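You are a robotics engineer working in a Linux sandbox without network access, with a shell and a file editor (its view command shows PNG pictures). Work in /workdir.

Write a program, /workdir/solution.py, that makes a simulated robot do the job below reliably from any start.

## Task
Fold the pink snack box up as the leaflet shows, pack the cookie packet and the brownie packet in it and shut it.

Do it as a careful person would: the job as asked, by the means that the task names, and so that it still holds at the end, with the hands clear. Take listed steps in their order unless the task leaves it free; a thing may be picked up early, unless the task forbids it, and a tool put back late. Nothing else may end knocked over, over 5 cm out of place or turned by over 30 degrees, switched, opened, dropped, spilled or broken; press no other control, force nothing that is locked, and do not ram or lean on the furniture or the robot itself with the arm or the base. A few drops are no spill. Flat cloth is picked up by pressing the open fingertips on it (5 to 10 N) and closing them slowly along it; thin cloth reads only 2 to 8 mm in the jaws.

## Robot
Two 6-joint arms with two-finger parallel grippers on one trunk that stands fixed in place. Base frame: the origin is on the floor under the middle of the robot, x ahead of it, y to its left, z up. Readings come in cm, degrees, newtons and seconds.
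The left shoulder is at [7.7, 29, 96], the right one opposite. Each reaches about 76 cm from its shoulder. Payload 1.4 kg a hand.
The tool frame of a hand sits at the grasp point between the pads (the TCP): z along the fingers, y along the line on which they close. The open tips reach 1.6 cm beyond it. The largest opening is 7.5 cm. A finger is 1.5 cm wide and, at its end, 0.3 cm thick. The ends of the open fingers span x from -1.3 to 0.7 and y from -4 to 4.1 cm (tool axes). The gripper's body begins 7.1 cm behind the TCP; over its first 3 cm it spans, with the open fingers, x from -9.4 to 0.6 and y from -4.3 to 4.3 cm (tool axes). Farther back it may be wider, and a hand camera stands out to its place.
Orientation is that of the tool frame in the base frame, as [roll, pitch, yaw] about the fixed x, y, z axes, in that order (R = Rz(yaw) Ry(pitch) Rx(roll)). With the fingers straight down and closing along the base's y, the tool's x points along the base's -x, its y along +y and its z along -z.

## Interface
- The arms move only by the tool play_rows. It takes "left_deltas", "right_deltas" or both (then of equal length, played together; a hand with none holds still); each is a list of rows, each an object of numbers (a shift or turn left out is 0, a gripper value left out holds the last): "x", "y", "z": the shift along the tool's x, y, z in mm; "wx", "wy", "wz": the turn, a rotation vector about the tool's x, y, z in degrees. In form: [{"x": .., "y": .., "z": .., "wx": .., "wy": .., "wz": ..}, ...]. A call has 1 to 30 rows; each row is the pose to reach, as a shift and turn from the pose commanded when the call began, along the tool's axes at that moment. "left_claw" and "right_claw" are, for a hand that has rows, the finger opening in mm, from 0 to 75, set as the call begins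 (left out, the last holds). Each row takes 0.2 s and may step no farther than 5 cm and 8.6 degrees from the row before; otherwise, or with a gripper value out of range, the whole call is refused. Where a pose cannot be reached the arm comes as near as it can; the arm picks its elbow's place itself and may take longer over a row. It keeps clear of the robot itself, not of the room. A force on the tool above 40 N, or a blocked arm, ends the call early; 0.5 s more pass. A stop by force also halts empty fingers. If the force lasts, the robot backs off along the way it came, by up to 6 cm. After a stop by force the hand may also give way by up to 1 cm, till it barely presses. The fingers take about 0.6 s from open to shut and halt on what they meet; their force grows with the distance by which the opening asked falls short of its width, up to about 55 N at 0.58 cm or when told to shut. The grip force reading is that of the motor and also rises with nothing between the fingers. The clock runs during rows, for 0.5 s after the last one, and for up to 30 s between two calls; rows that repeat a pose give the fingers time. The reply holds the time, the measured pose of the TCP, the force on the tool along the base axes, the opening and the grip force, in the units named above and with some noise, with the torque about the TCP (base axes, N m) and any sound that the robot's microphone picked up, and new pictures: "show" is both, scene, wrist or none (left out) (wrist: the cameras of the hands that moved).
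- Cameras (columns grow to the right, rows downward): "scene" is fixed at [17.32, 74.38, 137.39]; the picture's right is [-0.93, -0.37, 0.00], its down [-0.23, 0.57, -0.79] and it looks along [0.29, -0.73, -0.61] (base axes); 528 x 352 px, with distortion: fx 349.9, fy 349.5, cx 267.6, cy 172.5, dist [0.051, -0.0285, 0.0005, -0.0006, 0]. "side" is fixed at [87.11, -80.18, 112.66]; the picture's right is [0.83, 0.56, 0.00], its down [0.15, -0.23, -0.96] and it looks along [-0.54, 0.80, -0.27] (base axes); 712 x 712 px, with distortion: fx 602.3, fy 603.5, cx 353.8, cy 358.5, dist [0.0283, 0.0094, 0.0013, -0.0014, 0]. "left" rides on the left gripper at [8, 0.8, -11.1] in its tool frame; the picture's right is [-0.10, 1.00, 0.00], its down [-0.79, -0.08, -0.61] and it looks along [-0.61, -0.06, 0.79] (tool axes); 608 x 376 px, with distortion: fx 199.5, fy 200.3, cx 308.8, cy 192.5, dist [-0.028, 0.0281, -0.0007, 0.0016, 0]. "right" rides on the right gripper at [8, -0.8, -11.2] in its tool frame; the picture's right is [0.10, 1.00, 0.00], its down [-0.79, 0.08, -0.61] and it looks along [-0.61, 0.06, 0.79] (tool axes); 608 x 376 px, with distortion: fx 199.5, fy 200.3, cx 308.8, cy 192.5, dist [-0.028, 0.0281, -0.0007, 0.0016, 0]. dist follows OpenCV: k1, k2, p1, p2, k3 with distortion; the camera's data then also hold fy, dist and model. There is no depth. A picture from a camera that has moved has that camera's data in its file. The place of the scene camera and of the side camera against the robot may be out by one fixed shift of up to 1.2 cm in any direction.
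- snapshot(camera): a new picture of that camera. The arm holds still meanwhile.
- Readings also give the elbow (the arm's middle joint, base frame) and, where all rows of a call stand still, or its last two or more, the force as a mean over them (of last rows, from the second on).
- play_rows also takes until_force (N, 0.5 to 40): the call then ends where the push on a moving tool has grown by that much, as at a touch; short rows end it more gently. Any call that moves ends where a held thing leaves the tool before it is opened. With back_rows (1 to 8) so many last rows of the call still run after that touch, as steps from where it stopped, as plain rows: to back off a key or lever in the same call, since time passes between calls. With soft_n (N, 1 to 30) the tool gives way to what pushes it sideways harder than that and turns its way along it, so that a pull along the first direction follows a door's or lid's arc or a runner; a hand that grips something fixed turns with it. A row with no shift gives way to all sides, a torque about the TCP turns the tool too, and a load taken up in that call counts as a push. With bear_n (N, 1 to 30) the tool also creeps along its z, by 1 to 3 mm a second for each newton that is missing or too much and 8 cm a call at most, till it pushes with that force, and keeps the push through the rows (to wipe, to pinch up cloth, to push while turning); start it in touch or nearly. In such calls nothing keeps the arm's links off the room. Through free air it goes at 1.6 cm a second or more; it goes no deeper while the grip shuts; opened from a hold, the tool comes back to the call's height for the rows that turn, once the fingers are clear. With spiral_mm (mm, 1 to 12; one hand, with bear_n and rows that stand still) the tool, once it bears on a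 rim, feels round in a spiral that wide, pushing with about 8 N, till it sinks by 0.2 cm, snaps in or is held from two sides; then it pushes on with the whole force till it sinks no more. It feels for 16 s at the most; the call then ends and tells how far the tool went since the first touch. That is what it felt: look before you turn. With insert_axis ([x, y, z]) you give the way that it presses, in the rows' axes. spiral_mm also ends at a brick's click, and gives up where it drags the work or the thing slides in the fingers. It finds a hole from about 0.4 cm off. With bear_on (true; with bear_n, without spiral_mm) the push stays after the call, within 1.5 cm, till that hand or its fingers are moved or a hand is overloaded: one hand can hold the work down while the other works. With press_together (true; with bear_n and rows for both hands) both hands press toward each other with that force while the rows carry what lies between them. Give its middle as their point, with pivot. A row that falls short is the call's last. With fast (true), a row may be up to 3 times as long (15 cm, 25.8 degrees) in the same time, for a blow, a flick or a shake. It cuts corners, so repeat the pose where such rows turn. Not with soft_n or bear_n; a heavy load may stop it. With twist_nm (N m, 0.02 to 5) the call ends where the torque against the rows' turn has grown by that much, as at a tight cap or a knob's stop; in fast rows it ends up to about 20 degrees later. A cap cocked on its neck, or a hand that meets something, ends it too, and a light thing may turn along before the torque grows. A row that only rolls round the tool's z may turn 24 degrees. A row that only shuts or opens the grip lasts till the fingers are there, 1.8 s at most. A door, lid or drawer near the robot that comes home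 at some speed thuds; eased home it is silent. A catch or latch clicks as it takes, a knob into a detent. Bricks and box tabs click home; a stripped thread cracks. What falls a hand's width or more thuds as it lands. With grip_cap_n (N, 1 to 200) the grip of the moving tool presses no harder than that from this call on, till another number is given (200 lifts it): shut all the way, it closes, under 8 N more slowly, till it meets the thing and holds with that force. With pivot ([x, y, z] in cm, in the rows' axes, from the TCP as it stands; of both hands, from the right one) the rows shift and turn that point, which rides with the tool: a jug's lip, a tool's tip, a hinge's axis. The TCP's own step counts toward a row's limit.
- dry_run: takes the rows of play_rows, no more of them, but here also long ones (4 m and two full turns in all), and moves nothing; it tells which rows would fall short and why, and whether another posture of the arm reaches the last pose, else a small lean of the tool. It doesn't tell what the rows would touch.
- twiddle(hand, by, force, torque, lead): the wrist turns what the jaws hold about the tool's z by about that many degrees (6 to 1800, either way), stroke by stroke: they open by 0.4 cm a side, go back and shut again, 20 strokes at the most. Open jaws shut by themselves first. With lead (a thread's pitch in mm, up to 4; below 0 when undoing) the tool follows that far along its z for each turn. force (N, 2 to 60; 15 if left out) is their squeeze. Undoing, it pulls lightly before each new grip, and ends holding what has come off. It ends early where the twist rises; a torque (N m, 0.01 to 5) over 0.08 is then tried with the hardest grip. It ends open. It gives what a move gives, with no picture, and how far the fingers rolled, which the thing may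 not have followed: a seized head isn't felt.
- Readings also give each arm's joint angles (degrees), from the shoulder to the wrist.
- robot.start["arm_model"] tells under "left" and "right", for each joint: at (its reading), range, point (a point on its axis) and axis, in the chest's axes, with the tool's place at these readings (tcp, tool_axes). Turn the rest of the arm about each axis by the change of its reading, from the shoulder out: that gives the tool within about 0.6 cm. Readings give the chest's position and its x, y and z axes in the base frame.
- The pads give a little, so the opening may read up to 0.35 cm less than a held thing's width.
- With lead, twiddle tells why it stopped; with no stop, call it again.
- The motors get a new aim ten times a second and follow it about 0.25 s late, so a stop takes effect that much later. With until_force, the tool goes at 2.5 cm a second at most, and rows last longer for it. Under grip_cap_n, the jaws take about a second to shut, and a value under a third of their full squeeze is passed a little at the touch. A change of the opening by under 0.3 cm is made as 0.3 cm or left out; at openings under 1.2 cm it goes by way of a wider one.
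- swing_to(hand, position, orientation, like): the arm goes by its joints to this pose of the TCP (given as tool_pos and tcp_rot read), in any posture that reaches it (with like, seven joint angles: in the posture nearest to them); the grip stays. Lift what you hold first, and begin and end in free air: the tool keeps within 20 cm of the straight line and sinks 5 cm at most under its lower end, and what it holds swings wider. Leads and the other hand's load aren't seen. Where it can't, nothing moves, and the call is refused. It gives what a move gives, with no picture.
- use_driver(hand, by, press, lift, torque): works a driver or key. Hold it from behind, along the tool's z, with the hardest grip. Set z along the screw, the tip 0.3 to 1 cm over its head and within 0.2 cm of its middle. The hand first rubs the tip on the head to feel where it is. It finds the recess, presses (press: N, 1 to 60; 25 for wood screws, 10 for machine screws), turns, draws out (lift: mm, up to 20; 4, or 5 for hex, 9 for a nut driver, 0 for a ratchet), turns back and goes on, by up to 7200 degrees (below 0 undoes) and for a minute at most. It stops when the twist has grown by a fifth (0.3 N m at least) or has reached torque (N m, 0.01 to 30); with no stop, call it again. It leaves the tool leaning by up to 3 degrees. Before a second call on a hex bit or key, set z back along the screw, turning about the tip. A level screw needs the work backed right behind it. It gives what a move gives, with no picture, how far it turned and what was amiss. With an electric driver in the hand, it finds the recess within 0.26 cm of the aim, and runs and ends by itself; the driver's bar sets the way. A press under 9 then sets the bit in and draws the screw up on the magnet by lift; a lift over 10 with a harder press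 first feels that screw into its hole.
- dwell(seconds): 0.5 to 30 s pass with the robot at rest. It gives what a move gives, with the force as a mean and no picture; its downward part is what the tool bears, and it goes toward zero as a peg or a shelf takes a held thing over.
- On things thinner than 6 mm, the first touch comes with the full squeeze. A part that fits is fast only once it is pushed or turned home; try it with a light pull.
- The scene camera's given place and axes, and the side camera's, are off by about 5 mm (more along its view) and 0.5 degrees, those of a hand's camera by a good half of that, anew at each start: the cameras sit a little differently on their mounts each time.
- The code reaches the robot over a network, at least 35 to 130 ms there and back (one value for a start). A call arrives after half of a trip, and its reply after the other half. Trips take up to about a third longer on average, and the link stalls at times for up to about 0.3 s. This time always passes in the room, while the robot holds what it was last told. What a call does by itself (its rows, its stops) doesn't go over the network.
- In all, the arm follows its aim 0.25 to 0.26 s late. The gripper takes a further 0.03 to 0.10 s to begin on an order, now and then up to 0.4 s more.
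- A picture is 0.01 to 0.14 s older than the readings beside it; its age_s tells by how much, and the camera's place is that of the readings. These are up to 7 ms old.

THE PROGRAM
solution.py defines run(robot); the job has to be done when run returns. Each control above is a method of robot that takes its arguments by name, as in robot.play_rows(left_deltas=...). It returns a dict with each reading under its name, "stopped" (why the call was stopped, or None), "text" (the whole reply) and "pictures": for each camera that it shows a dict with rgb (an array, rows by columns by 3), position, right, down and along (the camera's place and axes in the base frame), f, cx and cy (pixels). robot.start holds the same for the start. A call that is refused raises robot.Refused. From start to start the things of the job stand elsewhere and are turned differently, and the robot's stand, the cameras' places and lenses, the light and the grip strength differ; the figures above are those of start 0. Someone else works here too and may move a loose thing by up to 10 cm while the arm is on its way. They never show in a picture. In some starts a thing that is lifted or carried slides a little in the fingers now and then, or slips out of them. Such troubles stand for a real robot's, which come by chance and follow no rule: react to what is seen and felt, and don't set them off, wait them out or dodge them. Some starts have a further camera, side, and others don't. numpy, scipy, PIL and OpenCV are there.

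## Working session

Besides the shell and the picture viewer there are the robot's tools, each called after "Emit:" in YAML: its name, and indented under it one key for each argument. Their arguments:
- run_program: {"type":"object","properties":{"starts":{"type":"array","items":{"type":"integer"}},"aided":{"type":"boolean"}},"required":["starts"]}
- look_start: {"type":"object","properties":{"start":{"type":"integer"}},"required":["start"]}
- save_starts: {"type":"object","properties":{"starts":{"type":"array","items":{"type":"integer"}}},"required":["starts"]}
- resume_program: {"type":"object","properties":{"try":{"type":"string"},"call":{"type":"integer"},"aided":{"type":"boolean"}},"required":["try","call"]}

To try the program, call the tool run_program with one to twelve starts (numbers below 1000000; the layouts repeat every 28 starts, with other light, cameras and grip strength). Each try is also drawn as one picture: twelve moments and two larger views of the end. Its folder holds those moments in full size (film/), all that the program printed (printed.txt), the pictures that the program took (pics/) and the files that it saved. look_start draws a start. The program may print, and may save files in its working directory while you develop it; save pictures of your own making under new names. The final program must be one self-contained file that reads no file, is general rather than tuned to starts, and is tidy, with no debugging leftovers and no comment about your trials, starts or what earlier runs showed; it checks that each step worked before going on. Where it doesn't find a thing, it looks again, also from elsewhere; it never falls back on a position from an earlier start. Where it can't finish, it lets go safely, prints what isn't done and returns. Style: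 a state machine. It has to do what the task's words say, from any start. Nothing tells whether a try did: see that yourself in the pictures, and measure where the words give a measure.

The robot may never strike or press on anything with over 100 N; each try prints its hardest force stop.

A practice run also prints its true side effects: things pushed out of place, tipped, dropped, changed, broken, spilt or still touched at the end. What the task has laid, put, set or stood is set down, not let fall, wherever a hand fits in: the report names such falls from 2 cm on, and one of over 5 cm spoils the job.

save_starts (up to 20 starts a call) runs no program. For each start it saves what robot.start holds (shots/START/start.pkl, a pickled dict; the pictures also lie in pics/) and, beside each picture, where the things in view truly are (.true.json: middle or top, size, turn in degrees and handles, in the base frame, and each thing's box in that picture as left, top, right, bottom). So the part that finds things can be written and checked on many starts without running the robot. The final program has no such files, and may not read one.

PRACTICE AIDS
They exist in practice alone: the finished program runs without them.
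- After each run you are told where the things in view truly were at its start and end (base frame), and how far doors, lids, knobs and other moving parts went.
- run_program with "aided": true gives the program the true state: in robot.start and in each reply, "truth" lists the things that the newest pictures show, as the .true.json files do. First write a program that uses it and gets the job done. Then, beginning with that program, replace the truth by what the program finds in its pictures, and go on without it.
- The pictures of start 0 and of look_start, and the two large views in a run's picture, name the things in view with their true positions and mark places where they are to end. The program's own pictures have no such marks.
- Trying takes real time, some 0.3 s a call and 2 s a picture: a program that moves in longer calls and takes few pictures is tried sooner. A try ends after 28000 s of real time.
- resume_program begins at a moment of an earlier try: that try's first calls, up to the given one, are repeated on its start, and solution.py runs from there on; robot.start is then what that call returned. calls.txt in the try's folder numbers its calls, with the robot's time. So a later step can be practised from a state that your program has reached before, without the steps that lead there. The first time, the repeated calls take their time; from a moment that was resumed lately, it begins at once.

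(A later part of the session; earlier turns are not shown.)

```bash
cd /workdir; cat src/arm.py
```

```text
# ---------------------------------------------------------------- moving
STIFFNESS = np.array([80.0, 80.0, 80.0, 10.0, 10.0, 10.0]) * math.pi / 180    # N m per degree
FRICTION = np.array([0.3, 0.95, 0.85, 0.8, 0.72, 0.75])                       # degrees of lag
SWEEP = np.array([1.0, 1.0, 0.8, 0.5, 0.4, 0.25])                             # how far each joint carries the hand
TIP = np.array([0.0, 0.0, 1.6])
OTHER = {'left': 'right', 'right': 'left'}
SHELF_X, SHELF_Z = 16.7, 86.2
ROOM = np.r_[np.clip(0.16 * (1.2 - hand_balls(0.0)[:, 2]), 0, 1.8), [2.0] * 15]


def shelf_gaps(balls):
    """The gaps between an arm's balls and the beam that the arms stand on."""
    P = balls[:, :3]
    gaps = np.hypot(np.maximum(P[:, 0] - SHELF_X, 0), np.maximum(np.abs(P[:, 2] - SHELF_Z) - 5.3, 0)) - balls[:, 3]
    gaps[-5:] = np.inf
    return gaps


class Step:
    """A pose to pass through, with the force that the fingertips are to exert there."""

    def __init__(self, T, force=(0, 0, 0), at=TIP):
        self.T, self.force, self.at = T, np.array(force, float), np.array(at, float)

    def moved(self, shift):
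        return Step(pose(None, shift) @ self.T, self.force, self.at)

    def back(self, distance):
        return Step(self.T @ pose(None, (0, 0, -distance)), at=self.at)

    def pushing(self, force):
        return Step(self.T, force, self.at)

    def toward(self, other, s):
        at = other.at
        A, B = self.T @ pose(None, at), other.T @ pose(None, at)
        return Step(blend(A, B, s) @ pose(None, -at), self.force + s * (other.force - self.force), at)


def as_step(step):
    return step if isinstance(step, Step) else Step(step)


class Arm:
    """Turns true poses and forces into commands for a soft arm with joint friction."""

    def __init__(self, side, world, start):
        self.side, self.world = side, world
        self.command = read_pose(start, side)
        self.joints = solve_arm(side, self.command)[0]
        self.opening = start[side + '_gripper_width']
        self.way, self.learnt = np.zeros(6), np.zeros((2, 6))
        self.nudge, self.nudged_at = np.zeros(6), self.joints
        self.wanted = self.joints
        self.goal = Step(self.pose())
        self.in_step = False

    def ordered(self, step):
        """The joint angles that would be ordered for this step, and the reach that it leaves to spare."""
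        q, spare, _ = solve_arm(self.side, step.T)
        q = q - self.world.x[World.OFFSET[self.side]]
        return q + self.give(q, step) if step.force.any() else q, spare

    def strain(self, step):
        """0 for a step well within the arm's limits, over 3 for one beyond them."""
        q, spare = self.ordered(as_step(step))
        room = min((q - LIMITS[:, 0]).min(), (LIMITS[:, 1] - q).min(), (q[2] - 28) * 0.7, spare * 12)
        return (max(11 - room, 0) / 5) ** 2

    def local(self, joints):
        """The part of the last picture's correction that still holds at these joint angles."""
        fade = math.exp(-np.sum(((joints - self.nudged_at) / 40.0) ** 2))
        M = shifted(self.world.lens[self.side], self.world.x[World.MOUNT[self.side]])
        return shifted(M, self.nudge * fade) @ inv(M)

    def pose(self):
        return forward(self.side, self.joints + self.world.x[World.OFFSET[self.side]])[0] @ self.local(self.joints)

    def balls(self):
        return arm_balls(self.side, self.pose(), self.opening)

    def joints_for(self, T):
        offset = self.world.x[World.OFFSET[self.side]]
        q = solve_arm(self.side, T)[0] - offset
        return solve_arm(self.side, T @ inv(self.local(q)))[0] - offset

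    def give(self, q, step):
        T, J = forward(self.side, q)
        return J.T @ np.r_[step.force, np.cross(T[:3, :3] @ step.at / 100, step.force)] / STIFFNESS

    def lag(self, q):
        """How far each joint stays behind its command, by the way that it last went."""
        T = forward(self.side, q)[0]
        load = np.linalg.norm((apply(T, (-TOOL_OFF, 0, -LINK6)) - BASE[self.side])[:2]) - 30
        band = FRICTION + (0, 0.037 * load, 0, 0, 0, 0)
        up, down = band + self.learnt[0], self.learnt[1] - band
        return (up + down) / 2 + self.way * (up - down) / 2 - (0, 0.1 + 0.012 * load, 0, 0, 0, 0)

    def plan(self, steps):
        commands = []
        for step in steps:
            q = self.joints_for(step.T)
            self.way = np.clip(self.way + 10 * (q - self.wanted), -1, 1)
            self.wanted, self.goal = q, step
            aimed = np.clip(q + self.lag(q) + self.give(q, step), LIMITS[:, 0] + 0.5, LIMITS[:, 1] - 0.5)
            commands.append(forward(self.side, aimed)[0])
        return commands

    def rows(self, commands):
        back, rows = inv(self.command), []
        for T in commands:
            D = back @ T
            rows.append(dict(zip(('x', 'y', 'z', 'wx', 'wy', 'wz'), map(float, np.r_[D[:3, 3] * 10, turn_of(D[:3, :3])]))))
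        self.command = commands[-1]
        return rows

    def learn(self):
        """In free air, what is left between the wanted and the reached joint angles is friction."""
        error = self.wanted - self.joints
        self.learnt = np.clip(self.learnt + 0.8 * error * np.array([self.way > 0.8, self.way < -0.8]), -0.8, 0.8)

    def anchor(self):
        """Take the place that the hand has got to as the place that it was sent to."""
        self.goal = Step(self.pose(), self.goal.force, self.goal.at)
        self.wanted = self.joints_for(self.goal.T)

    def force(self):
        """The force that the fingertips exert, from how far the joints stand off their command."""
        T, J = forward(self.side, self.joints)
        off = solve_arm(self.side, self.command)[0] - self.joints - self.lag(self.joints)
        lever = T[:3, :3] @ self.goal.at / 100
        A = (J[:3] + np.cross(J[3:].T, lever).T).T / STIFFNESS[:, None]
        return np.linalg.lstsq(A, off, rcond=None)[0]


class Rig:
    """The robot's two arms and cameras, and what has been seen with them."""

    def __init__(self, robot):
        self.robot, self.reply = robot, robot.start
        self.world = World(robot.start)
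        self.arms = {s: Arm(s, self.world, robot.start) for s in BASE}
        self.things = np.zeros((0, 4))

    def take(self, reply):
        self.reply = reply
        for side, arm in self.arms.items():
            arm.joints = solve_arm(side, read_pose(reply, side))[0]
            arm.opening = reply[side + '_gripper_width']
        return reply

    def swing(self, side, T):
        arm = self.arms[side]
        q = arm.joints_for(T)
        C = forward(side, q)[0]
        angles = Rotation.from_matrix(C[:3, :3]).as_euler('xyz', degrees=True)
        self.take(self.robot.swing_to(hand=side, position=C[:3, 3].tolist(), orientation=angles.tolist()))
        arm.command, arm.goal, arm.wanted, arm.in_step = C, Step(T), arm.joints, True
        arm.way = np.clip((q - arm.joints) / FRICTION, -1, 1)

    def move(self, paths, speed=12.0, turn=30.0, claws=None, rest=1, **options):
        """Lead the hands through these steps together; speed in cm and turn in degrees a second."""
        claws = claws or {}
        paths = {s: [as_step(p) for p in (path if isinstance(path, list) else [path])]
                 for s, path in paths.items()}
        for side in claws:
            paths.setdefault(side, [self.arms[side].goal])
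        count = max(len(p) for p in paths.values())
        paths = {s: [self.arms[s].goal] + p + [p[-1]] * (count - len(p)) for s, p in paths.items()}
        shares = [max(max(np.linalg.norm(apply(p[i].T, TIP) - apply(p[i + 1].T, TIP)) / speed,
                          np.linalg.norm(turn_of(p[i].T[:3, :3].T @ p[i + 1].T[:3, :3])) / turn,
                          np.linalg.norm(p[i].force - p[i + 1].force) / 15, 1e-3) for p in paths.values()) / 0.2
                  for i in range(count)]
        ends = np.r_[0, np.cumsum(shares)]
        marks = np.interp(np.linspace(0, ends[-1], math.ceil(ends[-1]) + 1)[1:], ends, np.arange(count + 1))
        parts = [(min(int(m), count - 1), m - min(int(m), count - 1)) for m in marks] + [(count - 1, 1.0)] * rest
        commands = {s: self.arms[s].plan([p[i].toward(p[i + 1], k) for i, k in parts]) for s, p in paths.items()}
        return self.play(commands, claws, **options)

    def play(self, commands, claws, **options):
        dense = {s: [] for s in commands}
        for i in range(len(next(iter(commands.values())))):
            last = {s: dense[s][-1] if i else self.arms[s].command for s in commands}
            n = max(math.ceil(max(np.linalg.norm(last[s][:3, 3] - c[i][:3, 3]) / 4.8,
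                                  np.linalg.norm(turn_of(last[s][:3, :3].T @ c[i][:3, :3])) / 8.3, 0.1))
                    for s, c in commands.items())
            for s, c in commands.items():
                dense[s] += [blend(last[s], c[i], (k + 1) / n) for k in range(n)]
        for k in range(0, len(next(iter(dense.values()))), 30):
            call = {s + '_deltas': self.arms[s].rows(c[k:k + 30]) for s, c in dense.items()}
            call.update({s + '_claw': float(np.clip(w * 10, 0, 75)) for s, w in claws.items()})
            reply = self.take(self.robot.play_rows(**call, **options))
            if reply['stopped'] or 'out of reach' in reply['text']:
                for side in BASE if reply['stopped'] else commands:
                    arm = self.arms[side]
                    arm.command = forward(side, arm.joints + (0 if reply['stopped'] else arm.lag(arm.joints)))[0]
                    arm.wanted, arm.goal, arm.in_step = arm.joints, Step(arm.pose(), at=arm.goal.at), False
                return False
        return True

    def insist(self, paths, speed=12.0, rest=1, **options):
        """Move, and go on where the move stops only because card has slid between the fingers."""
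        goals = {side: arm.goal for side, arm in self.arms.items()}
        goals.update({side: path[-1] if isinstance(path, list) else path for side, path in paths.items()})
        done = self.move(paths, speed, rest=rest, **options)
        for _ in range(3):
            if not done and 'held thing' in (self.reply['stopped'] or ''):
                done = self.move(goals, speed, rest=rest)
        return done

    def miss(self, side):
        arm = self.arms[side]
        return apply(arm.goal.T, arm.goal.at) - apply(arm.pose(), arm.goal.at)

    def settle(self, side, within=0.12, tries=3):
        """In free air: correct the command until the fingertips are where they should be."""
        arm = self.arms[side]
        for _ in range(tries):
            arm.learn()
            if np.linalg.norm(self.miss(side)) < within:
                break
            error = arm.joints_for(arm.goal.T) - arm.joints
            arm.way = np.where(np.abs(error) > 0.12, np.sign(error), 0.7 * arm.way)
            self.play({side: arm.plan([arm.goal] * 2)}, {})

    def touch(self, side, step, way=-UP):
        """Go to this step and on along the way until the fingertips stop. Gives how far past it they got."""
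        arm, reached = self.arms[side], []
        for depth in np.arange(0.45, 2.5, 0.45):
            self.move({side: step.moved(way * depth)}, speed=2.5)
            reached.append((apply(arm.pose(), step.at) - apply(step.T, step.at)) @ way)
            if len(reached) > 1 and reached[-1] - reached[-2] < 0.2:
                break
        arm.goal = step.moved(way * reached[-1])
        arm.wanted = arm.joints_for(arm.goal.T)
        return reached[-1]

    def gaps(self, side, step, opening, frames, other=None):
        """For each ball of the arm at this step, the gap to the card, the furniture and the other arm."""
        step = as_step(step)
        balls = arm_balls(side, step.T, opening)
        if other is None:
            other = self.arms[OTHER[side]].balls()
        other = np.vstack([other, self.things])
        P, r = balls[:, :3], balls[:, 3]
        shelf = shelf_gaps(balls)
        if shelf.min() < 4 + np.linalg.norm(step.force) / 2:
            shelf = shelf_gaps(arm_balls(side, forward(side, self.arms[side].ordered(step)[0])[0], opening))
        near = (cdist(P, other[:, :3]) - other[:, 3]).min(1) - 1.0
        fixed = np.minimum(P[:, 2] - self.world.x[World.TABLE], near) - r
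        return np.minimum(np.minimum(fixed, shelf), panel_gaps(frames, balls).min(0))

    def trouble(self, side, step, opening, frames, other=None):
        """How near this step comes to a collision or to the arm's limits; 0 where there is room."""
        lack = np.maximum(ROOM - self.gaps(side, step, opening, frames, other), 0)
        return float((lack ** 2).max() + 0.05 * (lack ** 2).sum()) + self.arms[side].strain(step)

    def route(self, side, T, opening):
        """Joint angles on a short way to this pose that keeps clear of everything."""
        arm, frames = self.arms[side], self.world.frames()
        other = self.arms[OTHER[side]].balls()
        a, b = solve_arm(side, arm.goal.T)[0], solve_arm(side, T)[0]
        gaps = lambda q: self.gaps(side, forward(side, q)[0], opening, frames, other)
        ends = gaps(a), gaps(b)

        def lack(q):
            need = np.minimum(ends[0] + 0.06 * np.abs(q - a).max(), ends[1] + 0.06 * np.abs(q - b).max())
            return (np.minimum(need, 2.2) - 0.2 - gaps(q)).max()

        def dense(path):
            return [p + (q - p) * s for p, q in zip(path, path[1:])
                    for s in np.linspace(0, 1, int(np.abs((q - p) * SWEEP).max() / 2.5) + 2)[1:]]

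        random, paths = np.random.default_rng(0), [[a, b]]
        for k in range(500):
            size = random.uniform(0.2, 1.5)
            shift = size * (random.normal(0, 1, 6) * (9, 6, 8, 14, 14, 10) - (0, 12, 0, 0, 0, 0))
            shares = [random.random()] if k % 2 else [0.3 * random.random(), 1 - 0.3 * random.random()]
            vias = [a + s * (b - a) + shift + size * random.normal(0, 4, 6) for s in shares]
            paths.append([a, *np.clip(vias, LIMITS[:, 0] + 3, LIMITS[:, 1] - 3), b])
        paths.sort(key=lambda path: np.linalg.norm(np.diff(path, axis=0) * SWEEP, axis=1).sum())
        best, least = paths[0], np.inf
        for path in paths:
            points, worst = path[1:-1] + list(random.permutation(dense(path))), 0.0
            for q in points:
                worst = max(worst, lack(q))
                if worst >= least:
                    break
            else:
                best, least = path, worst
                if least <= 0:
                    break
        if least > 0: print('route', side, 'lack', round(least, 2))  #D
        return dense(best)

    def travel(self, side, goal, opening=None):
        """Bring the hand to this step through free air."""
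        goal = as_step(goal)
        arm = self.arms[side]
        for _ in range(2):
            if not arm.in_step:
                self.swing(side, arm.goal.T)
            route = self.route(side, goal.T, max(opening or 0, arm.opening))
            path = [Step(forward(side, q)[0], at=goal.at) for q in route[:-1]] + [goal]
            if self.move({side: path}, speed=18, turn=40, claws=None if opening is None else {side: opening}):
                return True
        return False

    def balls(self):
        return np.vstack([arm.balls() for arm in self.arms.values()])

    def view(self, camera):
        view = View(camera, self.robot.snapshot(camera=camera)['pictures'][camera])
        if camera in BASE:
            arm = self.arms[camera]
            view.joints = arm.joints = solve_arm(camera, view.given @ inv(self.world.lens[camera]))[0]
        view.balls = self.balls()
        return view

    def adopt(self, fit, views):
        self.world.accept(fit, views)
        for view in views:
            if view.name in BASE:
                self.arms[view.name].nudge, self.arms[view.name].nudged_at = view.nudge, view.joints

    def look(self, *cameras, otherwise=()):
        """Take pictures and fit the estimate to them, starting from it and from each of these other states."""
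        views, world = [self.view(c) for c in cameras], self.world
        for view in views:
            if view.name in BASE:
                world.fit_tips(view, self.arms[view.name].opening)
        x, P, fits = world.x, world.P, []
        for state in (x, *otherwise):
            world.x, world.P = x.copy(), P.copy()
            world.suppose(state)
            fits.append(world.search(views))
        fit = max(fits, key=lambda fit: fit['score'])
        if fit['share'] < 0.7:
            world.x, world.P = fit['x'].copy(), P.copy()
            world.loosen(1.5, 5)
            world.expect(8.0, **{n: world.angle(n) for n in HINGES if world.doubt(n) > 0.3})
            again = world.search(views)
            fit = again if again['score'] > fit['score'] + 8 else fit
        world.x, world.P = x, P
        if fit['share'] > 0.5:
            self.adopt(fit, views)
        return fit, views
```

```bash
cd /workdir; cat src/model.py src/dev.py src/devv.py
```

```text
# ---------------------------------------------------------------- the box
# Box frame: x along the long walls, y toward the lid, z up from the table; cm.
CARD = 0.26
HALF_X, HALF_Y, WALL = 8.83, 6.15, 5.33


def _mirror(points):
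    return [(-x, y) for x, y in points[::-1]]


def _panels():
    """name: (parent, point on the crease, axis of the fold, outline on the flat blank)."""
    arc = [(math.cos(a), -11.48 + math.sin(a)) for a in np.radians([180, 135, 90, 45, 0])]
    tuck = [(7.33, 23.45), (7.33, 26.2), (6.8, 27.4), (5.6, 27.95)]
    P = {'base': (None, (0, 0), (1, 0), [(-8.83, -6.15), (8.83, -6.15), (8.83, 6.15), (-8.83, 6.15)]),
         'front': ('base', (0, -6.15), (-1, 0),
                   [(-8.5, -11.48)] + arc + [(8.5, -11.48), (8.5, -6.15), (-8.5, -6.15)]),
         'back': ('base', (0, 6.15), (1, 0), [(-8.5, 6.15), (8.5, 6.15), (8.5, 11.48), (-8.5, 11.48)]),
         'lid': ('back', (0, 11.48), (1, 0), [(-7.69, 11.48), (7.69, 11.48), (7.69, 23.45), (-7.69, 23.45)]),
         'tuck': ('lid', (0, 23.45), (1, 0), tuck + _mirror(tuck))}
    ear = [(8.5, 6.5), (13.8, 6.5), (14.2, 6.9), (14.2, 9.7), (11.7, 11.08), (8.5, 11.3)]
    inner = [(14.81, -5.95), (19.9, -5.68), (19.9, -4.4), (20.17, -4.2), (20.17, -2.3), (19.9, -2.1)]
    wing = [(7.69, 11.7), (8.5, 11.8), (9.2, 12.2), (10.2, 13.27), (11.25, 14.85), (12.12, 16.75),
            (12.12, 21.25), (7.69, 22.8)]
    for s, sign in (('R', 1), ('L', -1)):
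        for name, parent, x, outline in (
                ('ear_f', 'front', 8.5, [(a, -b) for a, b in ear[::-1]]),
                ('ear_b', 'back', 8.5, ear),
                ('outer', 'base', 8.83, [(8.83, -6.28), (14.14, -6.28), (14.14, 6.28), (8.83, 6.28)]),
                ('top', 'outer' + s, 14.14, [(14.14, -5.98), (14.81, -5.98), (14.81, 5.98), (14.14, 5.98)]),
                ('inner', 'top' + s, 14.81, inner + [(a, -b) for a, b in inner[::-1]]),
                ('wing', 'lid', 7.69, wing)):
            P[name + s] = (parent, (sign * x, 0), (0, -sign), outline if sign > 0 else _mirror(outline))
    return P


PANELS = _panels()
NAMES = list(PANELS)
HINGES = NAMES[1:]
PARENT = [-1] + [NAMES.index(PANELS[n][0]) for n in HINGES]
PIVOT = np.array([[*PANELS[n][1], CARD / 2] for n in NAMES])
AXIS = np.array([[*PANELS[n][2], 0.0] for n in NAMES])
OUTLINE = [np.array(PANELS[n][3], float) for n in NAMES]
CARRIES = np.eye(len(NAMES), dtype=bool)
for _k in range(1, len(NAMES)):
    CARRIES[:, _k] |= CARRIES[:, PARENT[_k]]


def panel_frames(B, angles):
    """For each panel, the map from the flat blank to where the panel is."""
    frames = [B]
    for k in range(1, len(NAMES)):
        R = rot(AXIS[k], angles[k - 1])
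        frames.append(frames[PARENT[k]] @ pose(R, PIVOT[k] - R @ PIVOT[k]))
    return np.array(frames)


def fold_state(**angles):
    return np.array([float(angles.get(n, angles.get(n[:-1], 0.0))) for n in HINGES])


def inside(outline, P):
    a, b = outline, np.roll(outline, -1, 0)
    x, y = P[:, :1], P[:, 1:2]
    crosses = (a[:, 1] > y) != (b[:, 1] > y)
    at = a[:, 0] + (y - a[:, 1]) * (b[:, 0] - a[:, 0]) / (b[:, 1] - a[:, 1] + 1e-12)
    return (crosses & (x < at)).sum(1) % 2 == 1


def _edge_points(spacing=0.45):
    """Points on the panels' rims: panel, place, outward normal, and the panel joined there (-1: cut edge)."""
    rows = []
    slots = [np.array([(x - 0.22, y - 1.2), (x - 0.22, y + 1.2), (x + 0.22, y + 1.2), (x + 0.22, y - 1.2)])
             for x in (-8.13, 8.13) for y in (-3.25, 3.25)]
    for k, outline in list(enumerate(OUTLINE)) + [(0, s) for s in slots]:
        for a, b in zip(outline, np.roll(outline, -1, 0)):
            length = np.linalg.norm(b - a)
            if length < 0.9:
                continue
            n = np.array([b[1] - a[1], a[0] - b[0]]) / length
            for s in np.linspace(0.3, length - 0.3, max(2, int(length / spacing))):
                p = a + (b - a) * s / length
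                joined = [j for j in range(len(NAMES)) if (PARENT[j] == k or PARENT[k] == j)
                          and inside(OUTLINE[j], (p + 0.05 * n)[None])[0]]
                near = any(inside(OUTLINE[j], (p + 0.3 * n)[None])[0] for j in range(len(NAMES)) if j != k)
                if joined and PARENT[k] == joined[0]:
                    continue
                rows.append([k, *p, CARD / 2, *n, 0, joined[0] if joined else -1, near, not any(outline is o for o in OUTLINE)])
    rows = np.array(rows, float)
    return rows[:, 0].astype(int), rows[:, 1:4], rows[:, 4:7], rows[:, 7].astype(int), rows[:, 9] > 0


RIM_PANEL, RIM_POINT, RIM_NORMAL, RIM_JOINED, RIM_SLOT = _edge_points()


def first_hit(frames, eye, targets):
    """Along the rays from the eye through the targets: the first panel met, and at what share of the way."""
    share = np.full(len(targets), np.inf)
    panel = np.full(len(targets), -1)
    for k, F in enumerate(frames):
        e = (eye - F[:3, 3]) @ F[:3, :3]
        d = (targets - eye) @ F[:3, :3]
        for z in (0.0, CARD):
            s = (z - e[2]) / np.where(np.abs(d[:, 2]) < 1e-9, 1e-9, d[:, 2])
            P = e[:2] + d[:, :2] * s[:, None]
            i = np.nonzero((s > 0) & (s < share) & (P > OUTLINE[k].min(0)).all(1) & (P < OUTLINE[k].max(0)).all(1))[0]
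            i = i[inside(OUTLINE[k], P[i])]
            share[i], panel[i] = s[i], k
    return panel, share


def _fences():
    """For each panel, the lines (normal, offset) of its convex hull, padded to one length."""
    fences = []
    for outline in OUTLINE:
        a = cv2.convexHull(outline.astype(np.float32))[:, 0].astype(float)
        n = (np.roll(a, -1, 0) - a)[:, ::-1] * (1, -1)
        n *= np.sign(((a - a.mean(0)) * n).sum(1))[:, None] / np.linalg.norm(n, axis=1, keepdims=True)
        fences.append(np.resize(np.c_[n, -(a * n).sum(1)], (12, 3)))
    return np.array(fences)


FENCES = _fences()


def panel_gaps(frames, balls):
    """The gap between each panel and each ball; the least one if several sets of frames are given."""
    frames = np.reshape(frames, (-1, len(NAMES), 4, 4))
    P = frames[..., :3, :3].swapaxes(-1, -2) @ (balls[:, :3].T - frames[..., :3, 3:])
    beside = (FENCES[..., :2] @ P[..., :2, :] + FENCES[..., 2:]).max(-2)
    return np.hypot(np.maximum(beside, 0), P[..., 2, :] - CARD / 2).min(0) - CARD / 2 - balls[:, 3]


# ---------------------------------------------------------------- the hand
FINGER_BALLS = 48


@functools.lru_cache(None)
def hand_balls(opening):
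    """Balls (x, y, z, radius in the tool frame) that cover the fingers, the gripper and its camera."""
    balls = []
    for sign in (-1, 1):
        for z, xs, r in ((1.4, (0.4, -0.4), 0.22), (0.7, (0.45, -0.2, -0.8), 0.25), (0.0, (0.5, -0.4, -1.2), 0.28),
                         (-0.8, (0.55, -0.5, -1.6), 0.38), (-1.8, (0.5, -0.8, -2.0), 0.6),
                         (-3.0, (0.3, -1.2, -2.6), 0.85), (-4.4, (0.1, -1.8, -3.7), 1.15),
                         (-5.8, (0.0, -2.5, -5.0, -7.5), 1.2)):
            balls += [(x, sign * (opening / 2 + r), z, r) for x in xs]
    balls += [(x, y, -7.9, 1.6) for x in (-0.6, -3.1, -5.7, -8.2) for y in (-3.3, -1.1, 1.1, 3.3)]
    balls += [(-4.4, 0, z, 3.4) for z in (-11, -14, -16.7)]
    balls += [(x, 0, -11.5, 0.8) for x in (0.5, 2.5, 4.5, 6.3)] + [(8.2, 0, -11.4, 1.7)]
    return np.array(balls)


def arm_balls(side, T, opening):
    """The hand's balls and those of the arm's links, in the base frame."""
    hand = hand_balls(round(float(opening), 1))
    S, E, P, W = solve_arm(side, T)[2]
    links = [(*(W + (P - W) * s), 3.8) for s in (0.5, 1.0)]
    links += [(*(P + (E - P) * s), 3.8) for s in np.linspace(0.15, 1, 7)]
    links += [(*(E + (S - E) * s), 4.5) for s in np.linspace(0.15, 1, 6)]
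    return np.vstack([np.c_[apply(T, hand[:, :3]), hand[:, 3]], links])
import pickle, os, builtins, glob, json
from PIL import Image
np.set_printoptions(precision=2, suppress=True, linewidth=160)
REAL = 'runs' in os.getcwd()
_out = open('out.txt', 'w') if REAL else None
def print(*a, **k):
    builtins.print(*a, file=_out, flush=True)
TRUE = {'front wall':'front','back wall':'back','right front ear':'ear_fR','left front ear':'ear_fL','right back ear':'ear_bR','left back ear':'ear_bL','right outer wall':'outerR','left outer wall':'outerL','right wall top':'topR','left wall top':'topL','right inner wall':'innerR','left inner wall':'innerL','lid':'lid','right lid wing':'wingR','left lid wing':'wingL','tuck flap':'tuck'}
def truth_of(rep):
    out = {}
    for t in rep.get('truth') or []:
        n = t['name']
        out['box' if n == 'pink snack box' else TRUE.get(n[15:], n)] = t
    return out
SHORT = lambda k: k.replace('ear_', 'e').replace('outer', 'o').replace('inner', 'i').replace('top', 't').replace('wing', 'w').replace('front', 'F').replace('back', 'B')
_last = {}
def tline(rep, full=False):
    t = truth_of(rep); b = t.get('box'); now = {SHORT(k): round(t[k]['now']) for k in HINGES if k in t}
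    if b: now['box'] = f"{b['centre'][0]},{b['centre'][1]},{b['yaw']:.0f}" + (f",t{b['tilt']},z{b['centre'][2]}" if b['tilt'] else '')
    out = ' '.join(f'{k}={v}' for k, v in now.items() if (v != 0 if full else v != _last.get(k, 0)))
    _last.update(now); return out
class Spy:
    def __init__(s, robot): s.robot = robot; s.start = robot.start; s.log = [dict(robot.start, call='start', n=0)]; s.n = 0; s.rig = None
    def __getattr__(s, name):
        if name.startswith('__'): raise AttributeError(name)
        def f(**k):
            r = getattr(s.robot, name)(**k); s.n += 1
            e = dict(r, call=name, n=s.n, wall=time.time())
            if s.rig:
                e['cmd'] = {h: a.command.copy() for h, a in s.rig.arms.items()}; e['x'] = s.rig.world.x.copy(); e['P'] = s.rig.world.P.astype('f4') if name == 'snapshot' else None
                if name == 'snapshot': e['balls'] = s.rig.balls()
            s.log.append(e)
            if r.get('stopped'): print(s.n, 'STOP', r['stopped'])
            for l in r['text'].split('\n'):
                if ('sound' in l or 'heard' in l or 'click' in l or 'thud' in l or 'short' in l) : print(s.n, '  >>', l[:150])
            return r
        return f
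def brief(g, h, tag='', at=None):
    if not REAL: return
    a = g.arms[h]; B = g.world.box(); at = a.goal.at if at is None else at; f = lambda v, n: ','.join(f'{x:.{n}f}' for x in v)
    print(g.robot.n, tag, h[0], f(apply(inv(B) @ a.pose(), at), 1), 'F', f(B[:3, :3].T @ a.force(), 0), 'w', round(a.opening, 2), tline(g.reply))
def use_truth(g, spread=2.0):
    for k, t in truth_of(g.reply).items():
        if k in HINGES: g.world.expect(spread if abs(t['now']) > 0.5 else 0.3, **{k: t['now']})
def report(g, fit, views, tag=''):
    if not REAL: return
    W = g.world; t = truth_of(g.robot.log[-1]); b = t.get('box')
    for v in views: Image.fromarray(overlay(W, v, 1)).save(f'o{g.robot.n:03d}_{v.name}.jpg', quality=90)
    err = ' '.join(f"{SHORT(k)}={W.angle(k):.0f}" + (f"/{t[k]['now']:.0f}" if k in t else '') for k in HINGES if W.doubt(k) > 0.4 and (abs(W.angle(k) - t[k]['now']) > 2.5 if k in t else abs(W.angle(k)) > 3))
    x = W.x[W.PLACE]
    print(g.robot.n, 'look', tag, '+'.join(v.name[0] for v in views), f"{fit['share']:.2f} n{fit['seen'].sum():.0f}", (f"d {x[0]-b['centre'][0]:.1f},{x[1]-b['centre'][1]:.1f},{(x[2]-b['yaw']+180)%360-180:.1f}" if b else f'{x}'), err, f'tip {W.x[40]:.0f}/{b["tilt"] if b else 0}' if W.x[40] > 1 else '')
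def explain(j, side, cost, poses, other):
    import sys
    tr = [j.rig.trouble(side, T, w, F, other) for T, w, F in poses]; n = int(np.argmax(tr)); T, w, F = poses[n]; who = sys._getframe(1)
    while who.f_code.co_name in ('choose', 'plan_push', 'pusher'): who = who.f_back
    if max(tr) < (0.7 if REAL else float(os.environ.get('TR', 0.7))) or (who.f_code.co_name in ('plan_ear', 'place_blank') and cost > 3.9): return
    gaps = j.rig.gaps(side, T, w, F, other); i = np.maximum(ROOM - gaps, 0).argmax(); S_ = T; T = as_step(T).T; b = arm_balls(side, T, w); pg = panel_gaps(F, b)[:, i]
    what = NAMES[pg.argmin()] if pg.min() < gaps[i] + 0.01 else 'table' if b[i, 2] - b[i, 3] - j.world.x[36] < gaps[i] + 0.01 else 'shelf' if b[i, 0] < 25 else 'other'
    print(' plan', who.f_code.co_name, side[0], f'cost {cost:.1f} worst {n}/{len(poses)} {tr[n]:.1f} strain {j.rig.arms[side].strain(S_):.1f} ball {i} gap {gaps[i]:.1f} {what}', solve_arm(side, T)[0].round().astype(int))
def shot(g, *cams, tag=''):
    fit, views = g.look(*cams); report(g, fit, views, tag); return fit
def down(p, yaw=0, tilt=0, head=None):
    R = rot(UP, yaw) @ np.diag([-1.0, 1, -1]); a = math.radians(yaw if head is None else head)
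    return pose(rot([math.sin(a), -math.cos(a), 0], tilt) @ R, p)
def dev_begin(g):
    W = g.world; b = truth_of(g.reply)['box']
    for i, v in zip(range(37, 40), (*b['centre'][:2], b['yaw'])): W.forget(i, v, 0.4)
    for h in BASE: g.swing(h, g.arms[h].pose())
    c = np.array(b['centre'])
    for h, sg in (('right', -1), ('left', 1)):
        hd = math.degrees(math.atan2(c[1]-sg*30, c[0]-6)); dist = math.hypot(c[1]-sg*30, c[0]-6); t0 = np.clip((dist-38)*2, 8, 45)
        if h == 'right': g.move({'left': down((28, 46, 97))}, speed=20)
        for k, (yaw, z, w) in enumerate(((0, 12, 7.5), (55, 9, 0), (-55, 9, 7.5))):
            T = down(c + (0, 0, z), hd+yaw, t0, hd); T[:3, 3] += -T[:3, 0]*[3, 3, 0]
            while slack(h, T) < 5: T[:2, 3] -= (cos(hd), sin(hd))
            g.move({h: T}, speed=20, turn=40, claws={h: w}); g.look(h, *(['scene'] if (h, k) == ('right', 0) else []))
        if h == 'right': g.move({'right': down((30, -22, 95), 30, 10)}, speed=20, turn=40)
def start_no():
    return int(re.findall(r'start(\d+)', os.getcwd())[-1]) if REAL else int(os.environ.get('ST', 21))
import re
VAR = lambda: start_no() // 28
def key_of(rep): return f"{start_no()}_{rep['time']:.1f}_{rep['left_tool_pos'][0]:.1f}_{rep['right_tool_pos'][1]:.1f}"
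def run(robot):
    s = Spy(robot); state = 'begin'
    if robot.start['time'] <= 1: job = Job(s)
    else:
        found = []
        for f in glob.glob(f'/workdir/runs/*start{start_no()}*/ck_*.key'):
            k = json.load(open(f)); found.append((abs(k['time'] - robot.start['time']) + sum(np.abs(np.subtract(k[n], robot.start[n])).sum() for n in ('left_tool_pos', 'right_tool_pos')), f))
        d, f = min(found); print('resume', f, round(d, 2))
        state, s.n, job = pickle.load(open(f[:-4] + '.pkl', 'rb')); job = thaw(job); job.rig.robot = s; job.rig.take(robot.start)
        state = RESUME_AS or state
    s.rig = g = job.rig
    try:
        count = 0
        while state and state != STOP_AT and count < 60:
            state = getattr(job, state)(); count += 1
            if 'time' not in s.log[-1]: g.take(s.dwell(seconds=0.5))
            last = s.log[-1]; print(f"== {s.n} t{last['time']:.0f} ->", state, tline(last, True) if REAL else '')
            if REAL:
                g.robot = None; reply, g.reply = g.reply, None
                pickle.dump((state, s.n, freeze(job)), open(f'ck_{s.n:03d}_{state}.pkl', 'wb')); g.robot, g.reply = s, reply
                json.dump({'time': last['time'], **{n: list(map(float, last[n])) for n in ('left_tool_pos', 'right_tool_pos')}}, open(f'ck_{s.n:03d}_{state}.key', 'w'))
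    except Exception:
        import traceback; print(traceback.format_exc())
    finally:
        if REAL: pickle.dump(s.log, open('log.pkl', 'wb'))
def freeze(o, memo=None):
    memo = {} if memo is None else memo
    if type(o).__name__ in ('Job', 'Rig', 'Arm', 'World', 'Step'):
        if id(o) not in memo:
            memo[id(o)] = d = {'__class': type(o).__name__}; d.update({k: freeze(v, memo) for k, v in o.__dict__.items()})
        return memo[id(o)]
    return {k: freeze(v, memo) for k, v in o.items()} if isinstance(o, dict) else o
def thaw(d, memo=None):
    memo = {} if memo is None else memo
    if isinstance(d, dict) and '__class' in d:
        if id(d) not in memo:
            memo[id(d)] = o = object.__new__(globals()[d['__class']]); o.__dict__.update({k: thaw(v, memo) for k, v in d.items() if k != '__class'})
        return memo[id(d)]
    return {k: thaw(v, memo) for k, v in d.items()} if isinstance(d, dict) else d
STOP_AT = RESUME_AS = None
def overlay(W, view, scale=2, x=None):
    T = W.camera(view, x); fr = W.frames(x); im = cv2.resize(view.rgb, None, fx=scale, fy=scale, interpolation=cv2.INTER_CUBIC)
    rim = W.rim(view, T, fr, (W.x if x is None else x)[W.FOLD])
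    if len(rim.point):
        d, found = W.seek(view, rim, np.full(len(rim.point), 3.0))
        for a, g_, b_, f, dd in zip(rim.pixel, rim.gap, rim.band, found, d):
            cv2.circle(im, tuple(int(v) for v in (a+0.5)*scale), 2 if scale > 1 else 1, ((0,255,0) if g_ else (0,0,255) if b_ else (0,255,255)) if f and abs(dd) < 1.6 else ((255,0,0) if g_ or b_ else (255,160,0)), -1)
    return im
```

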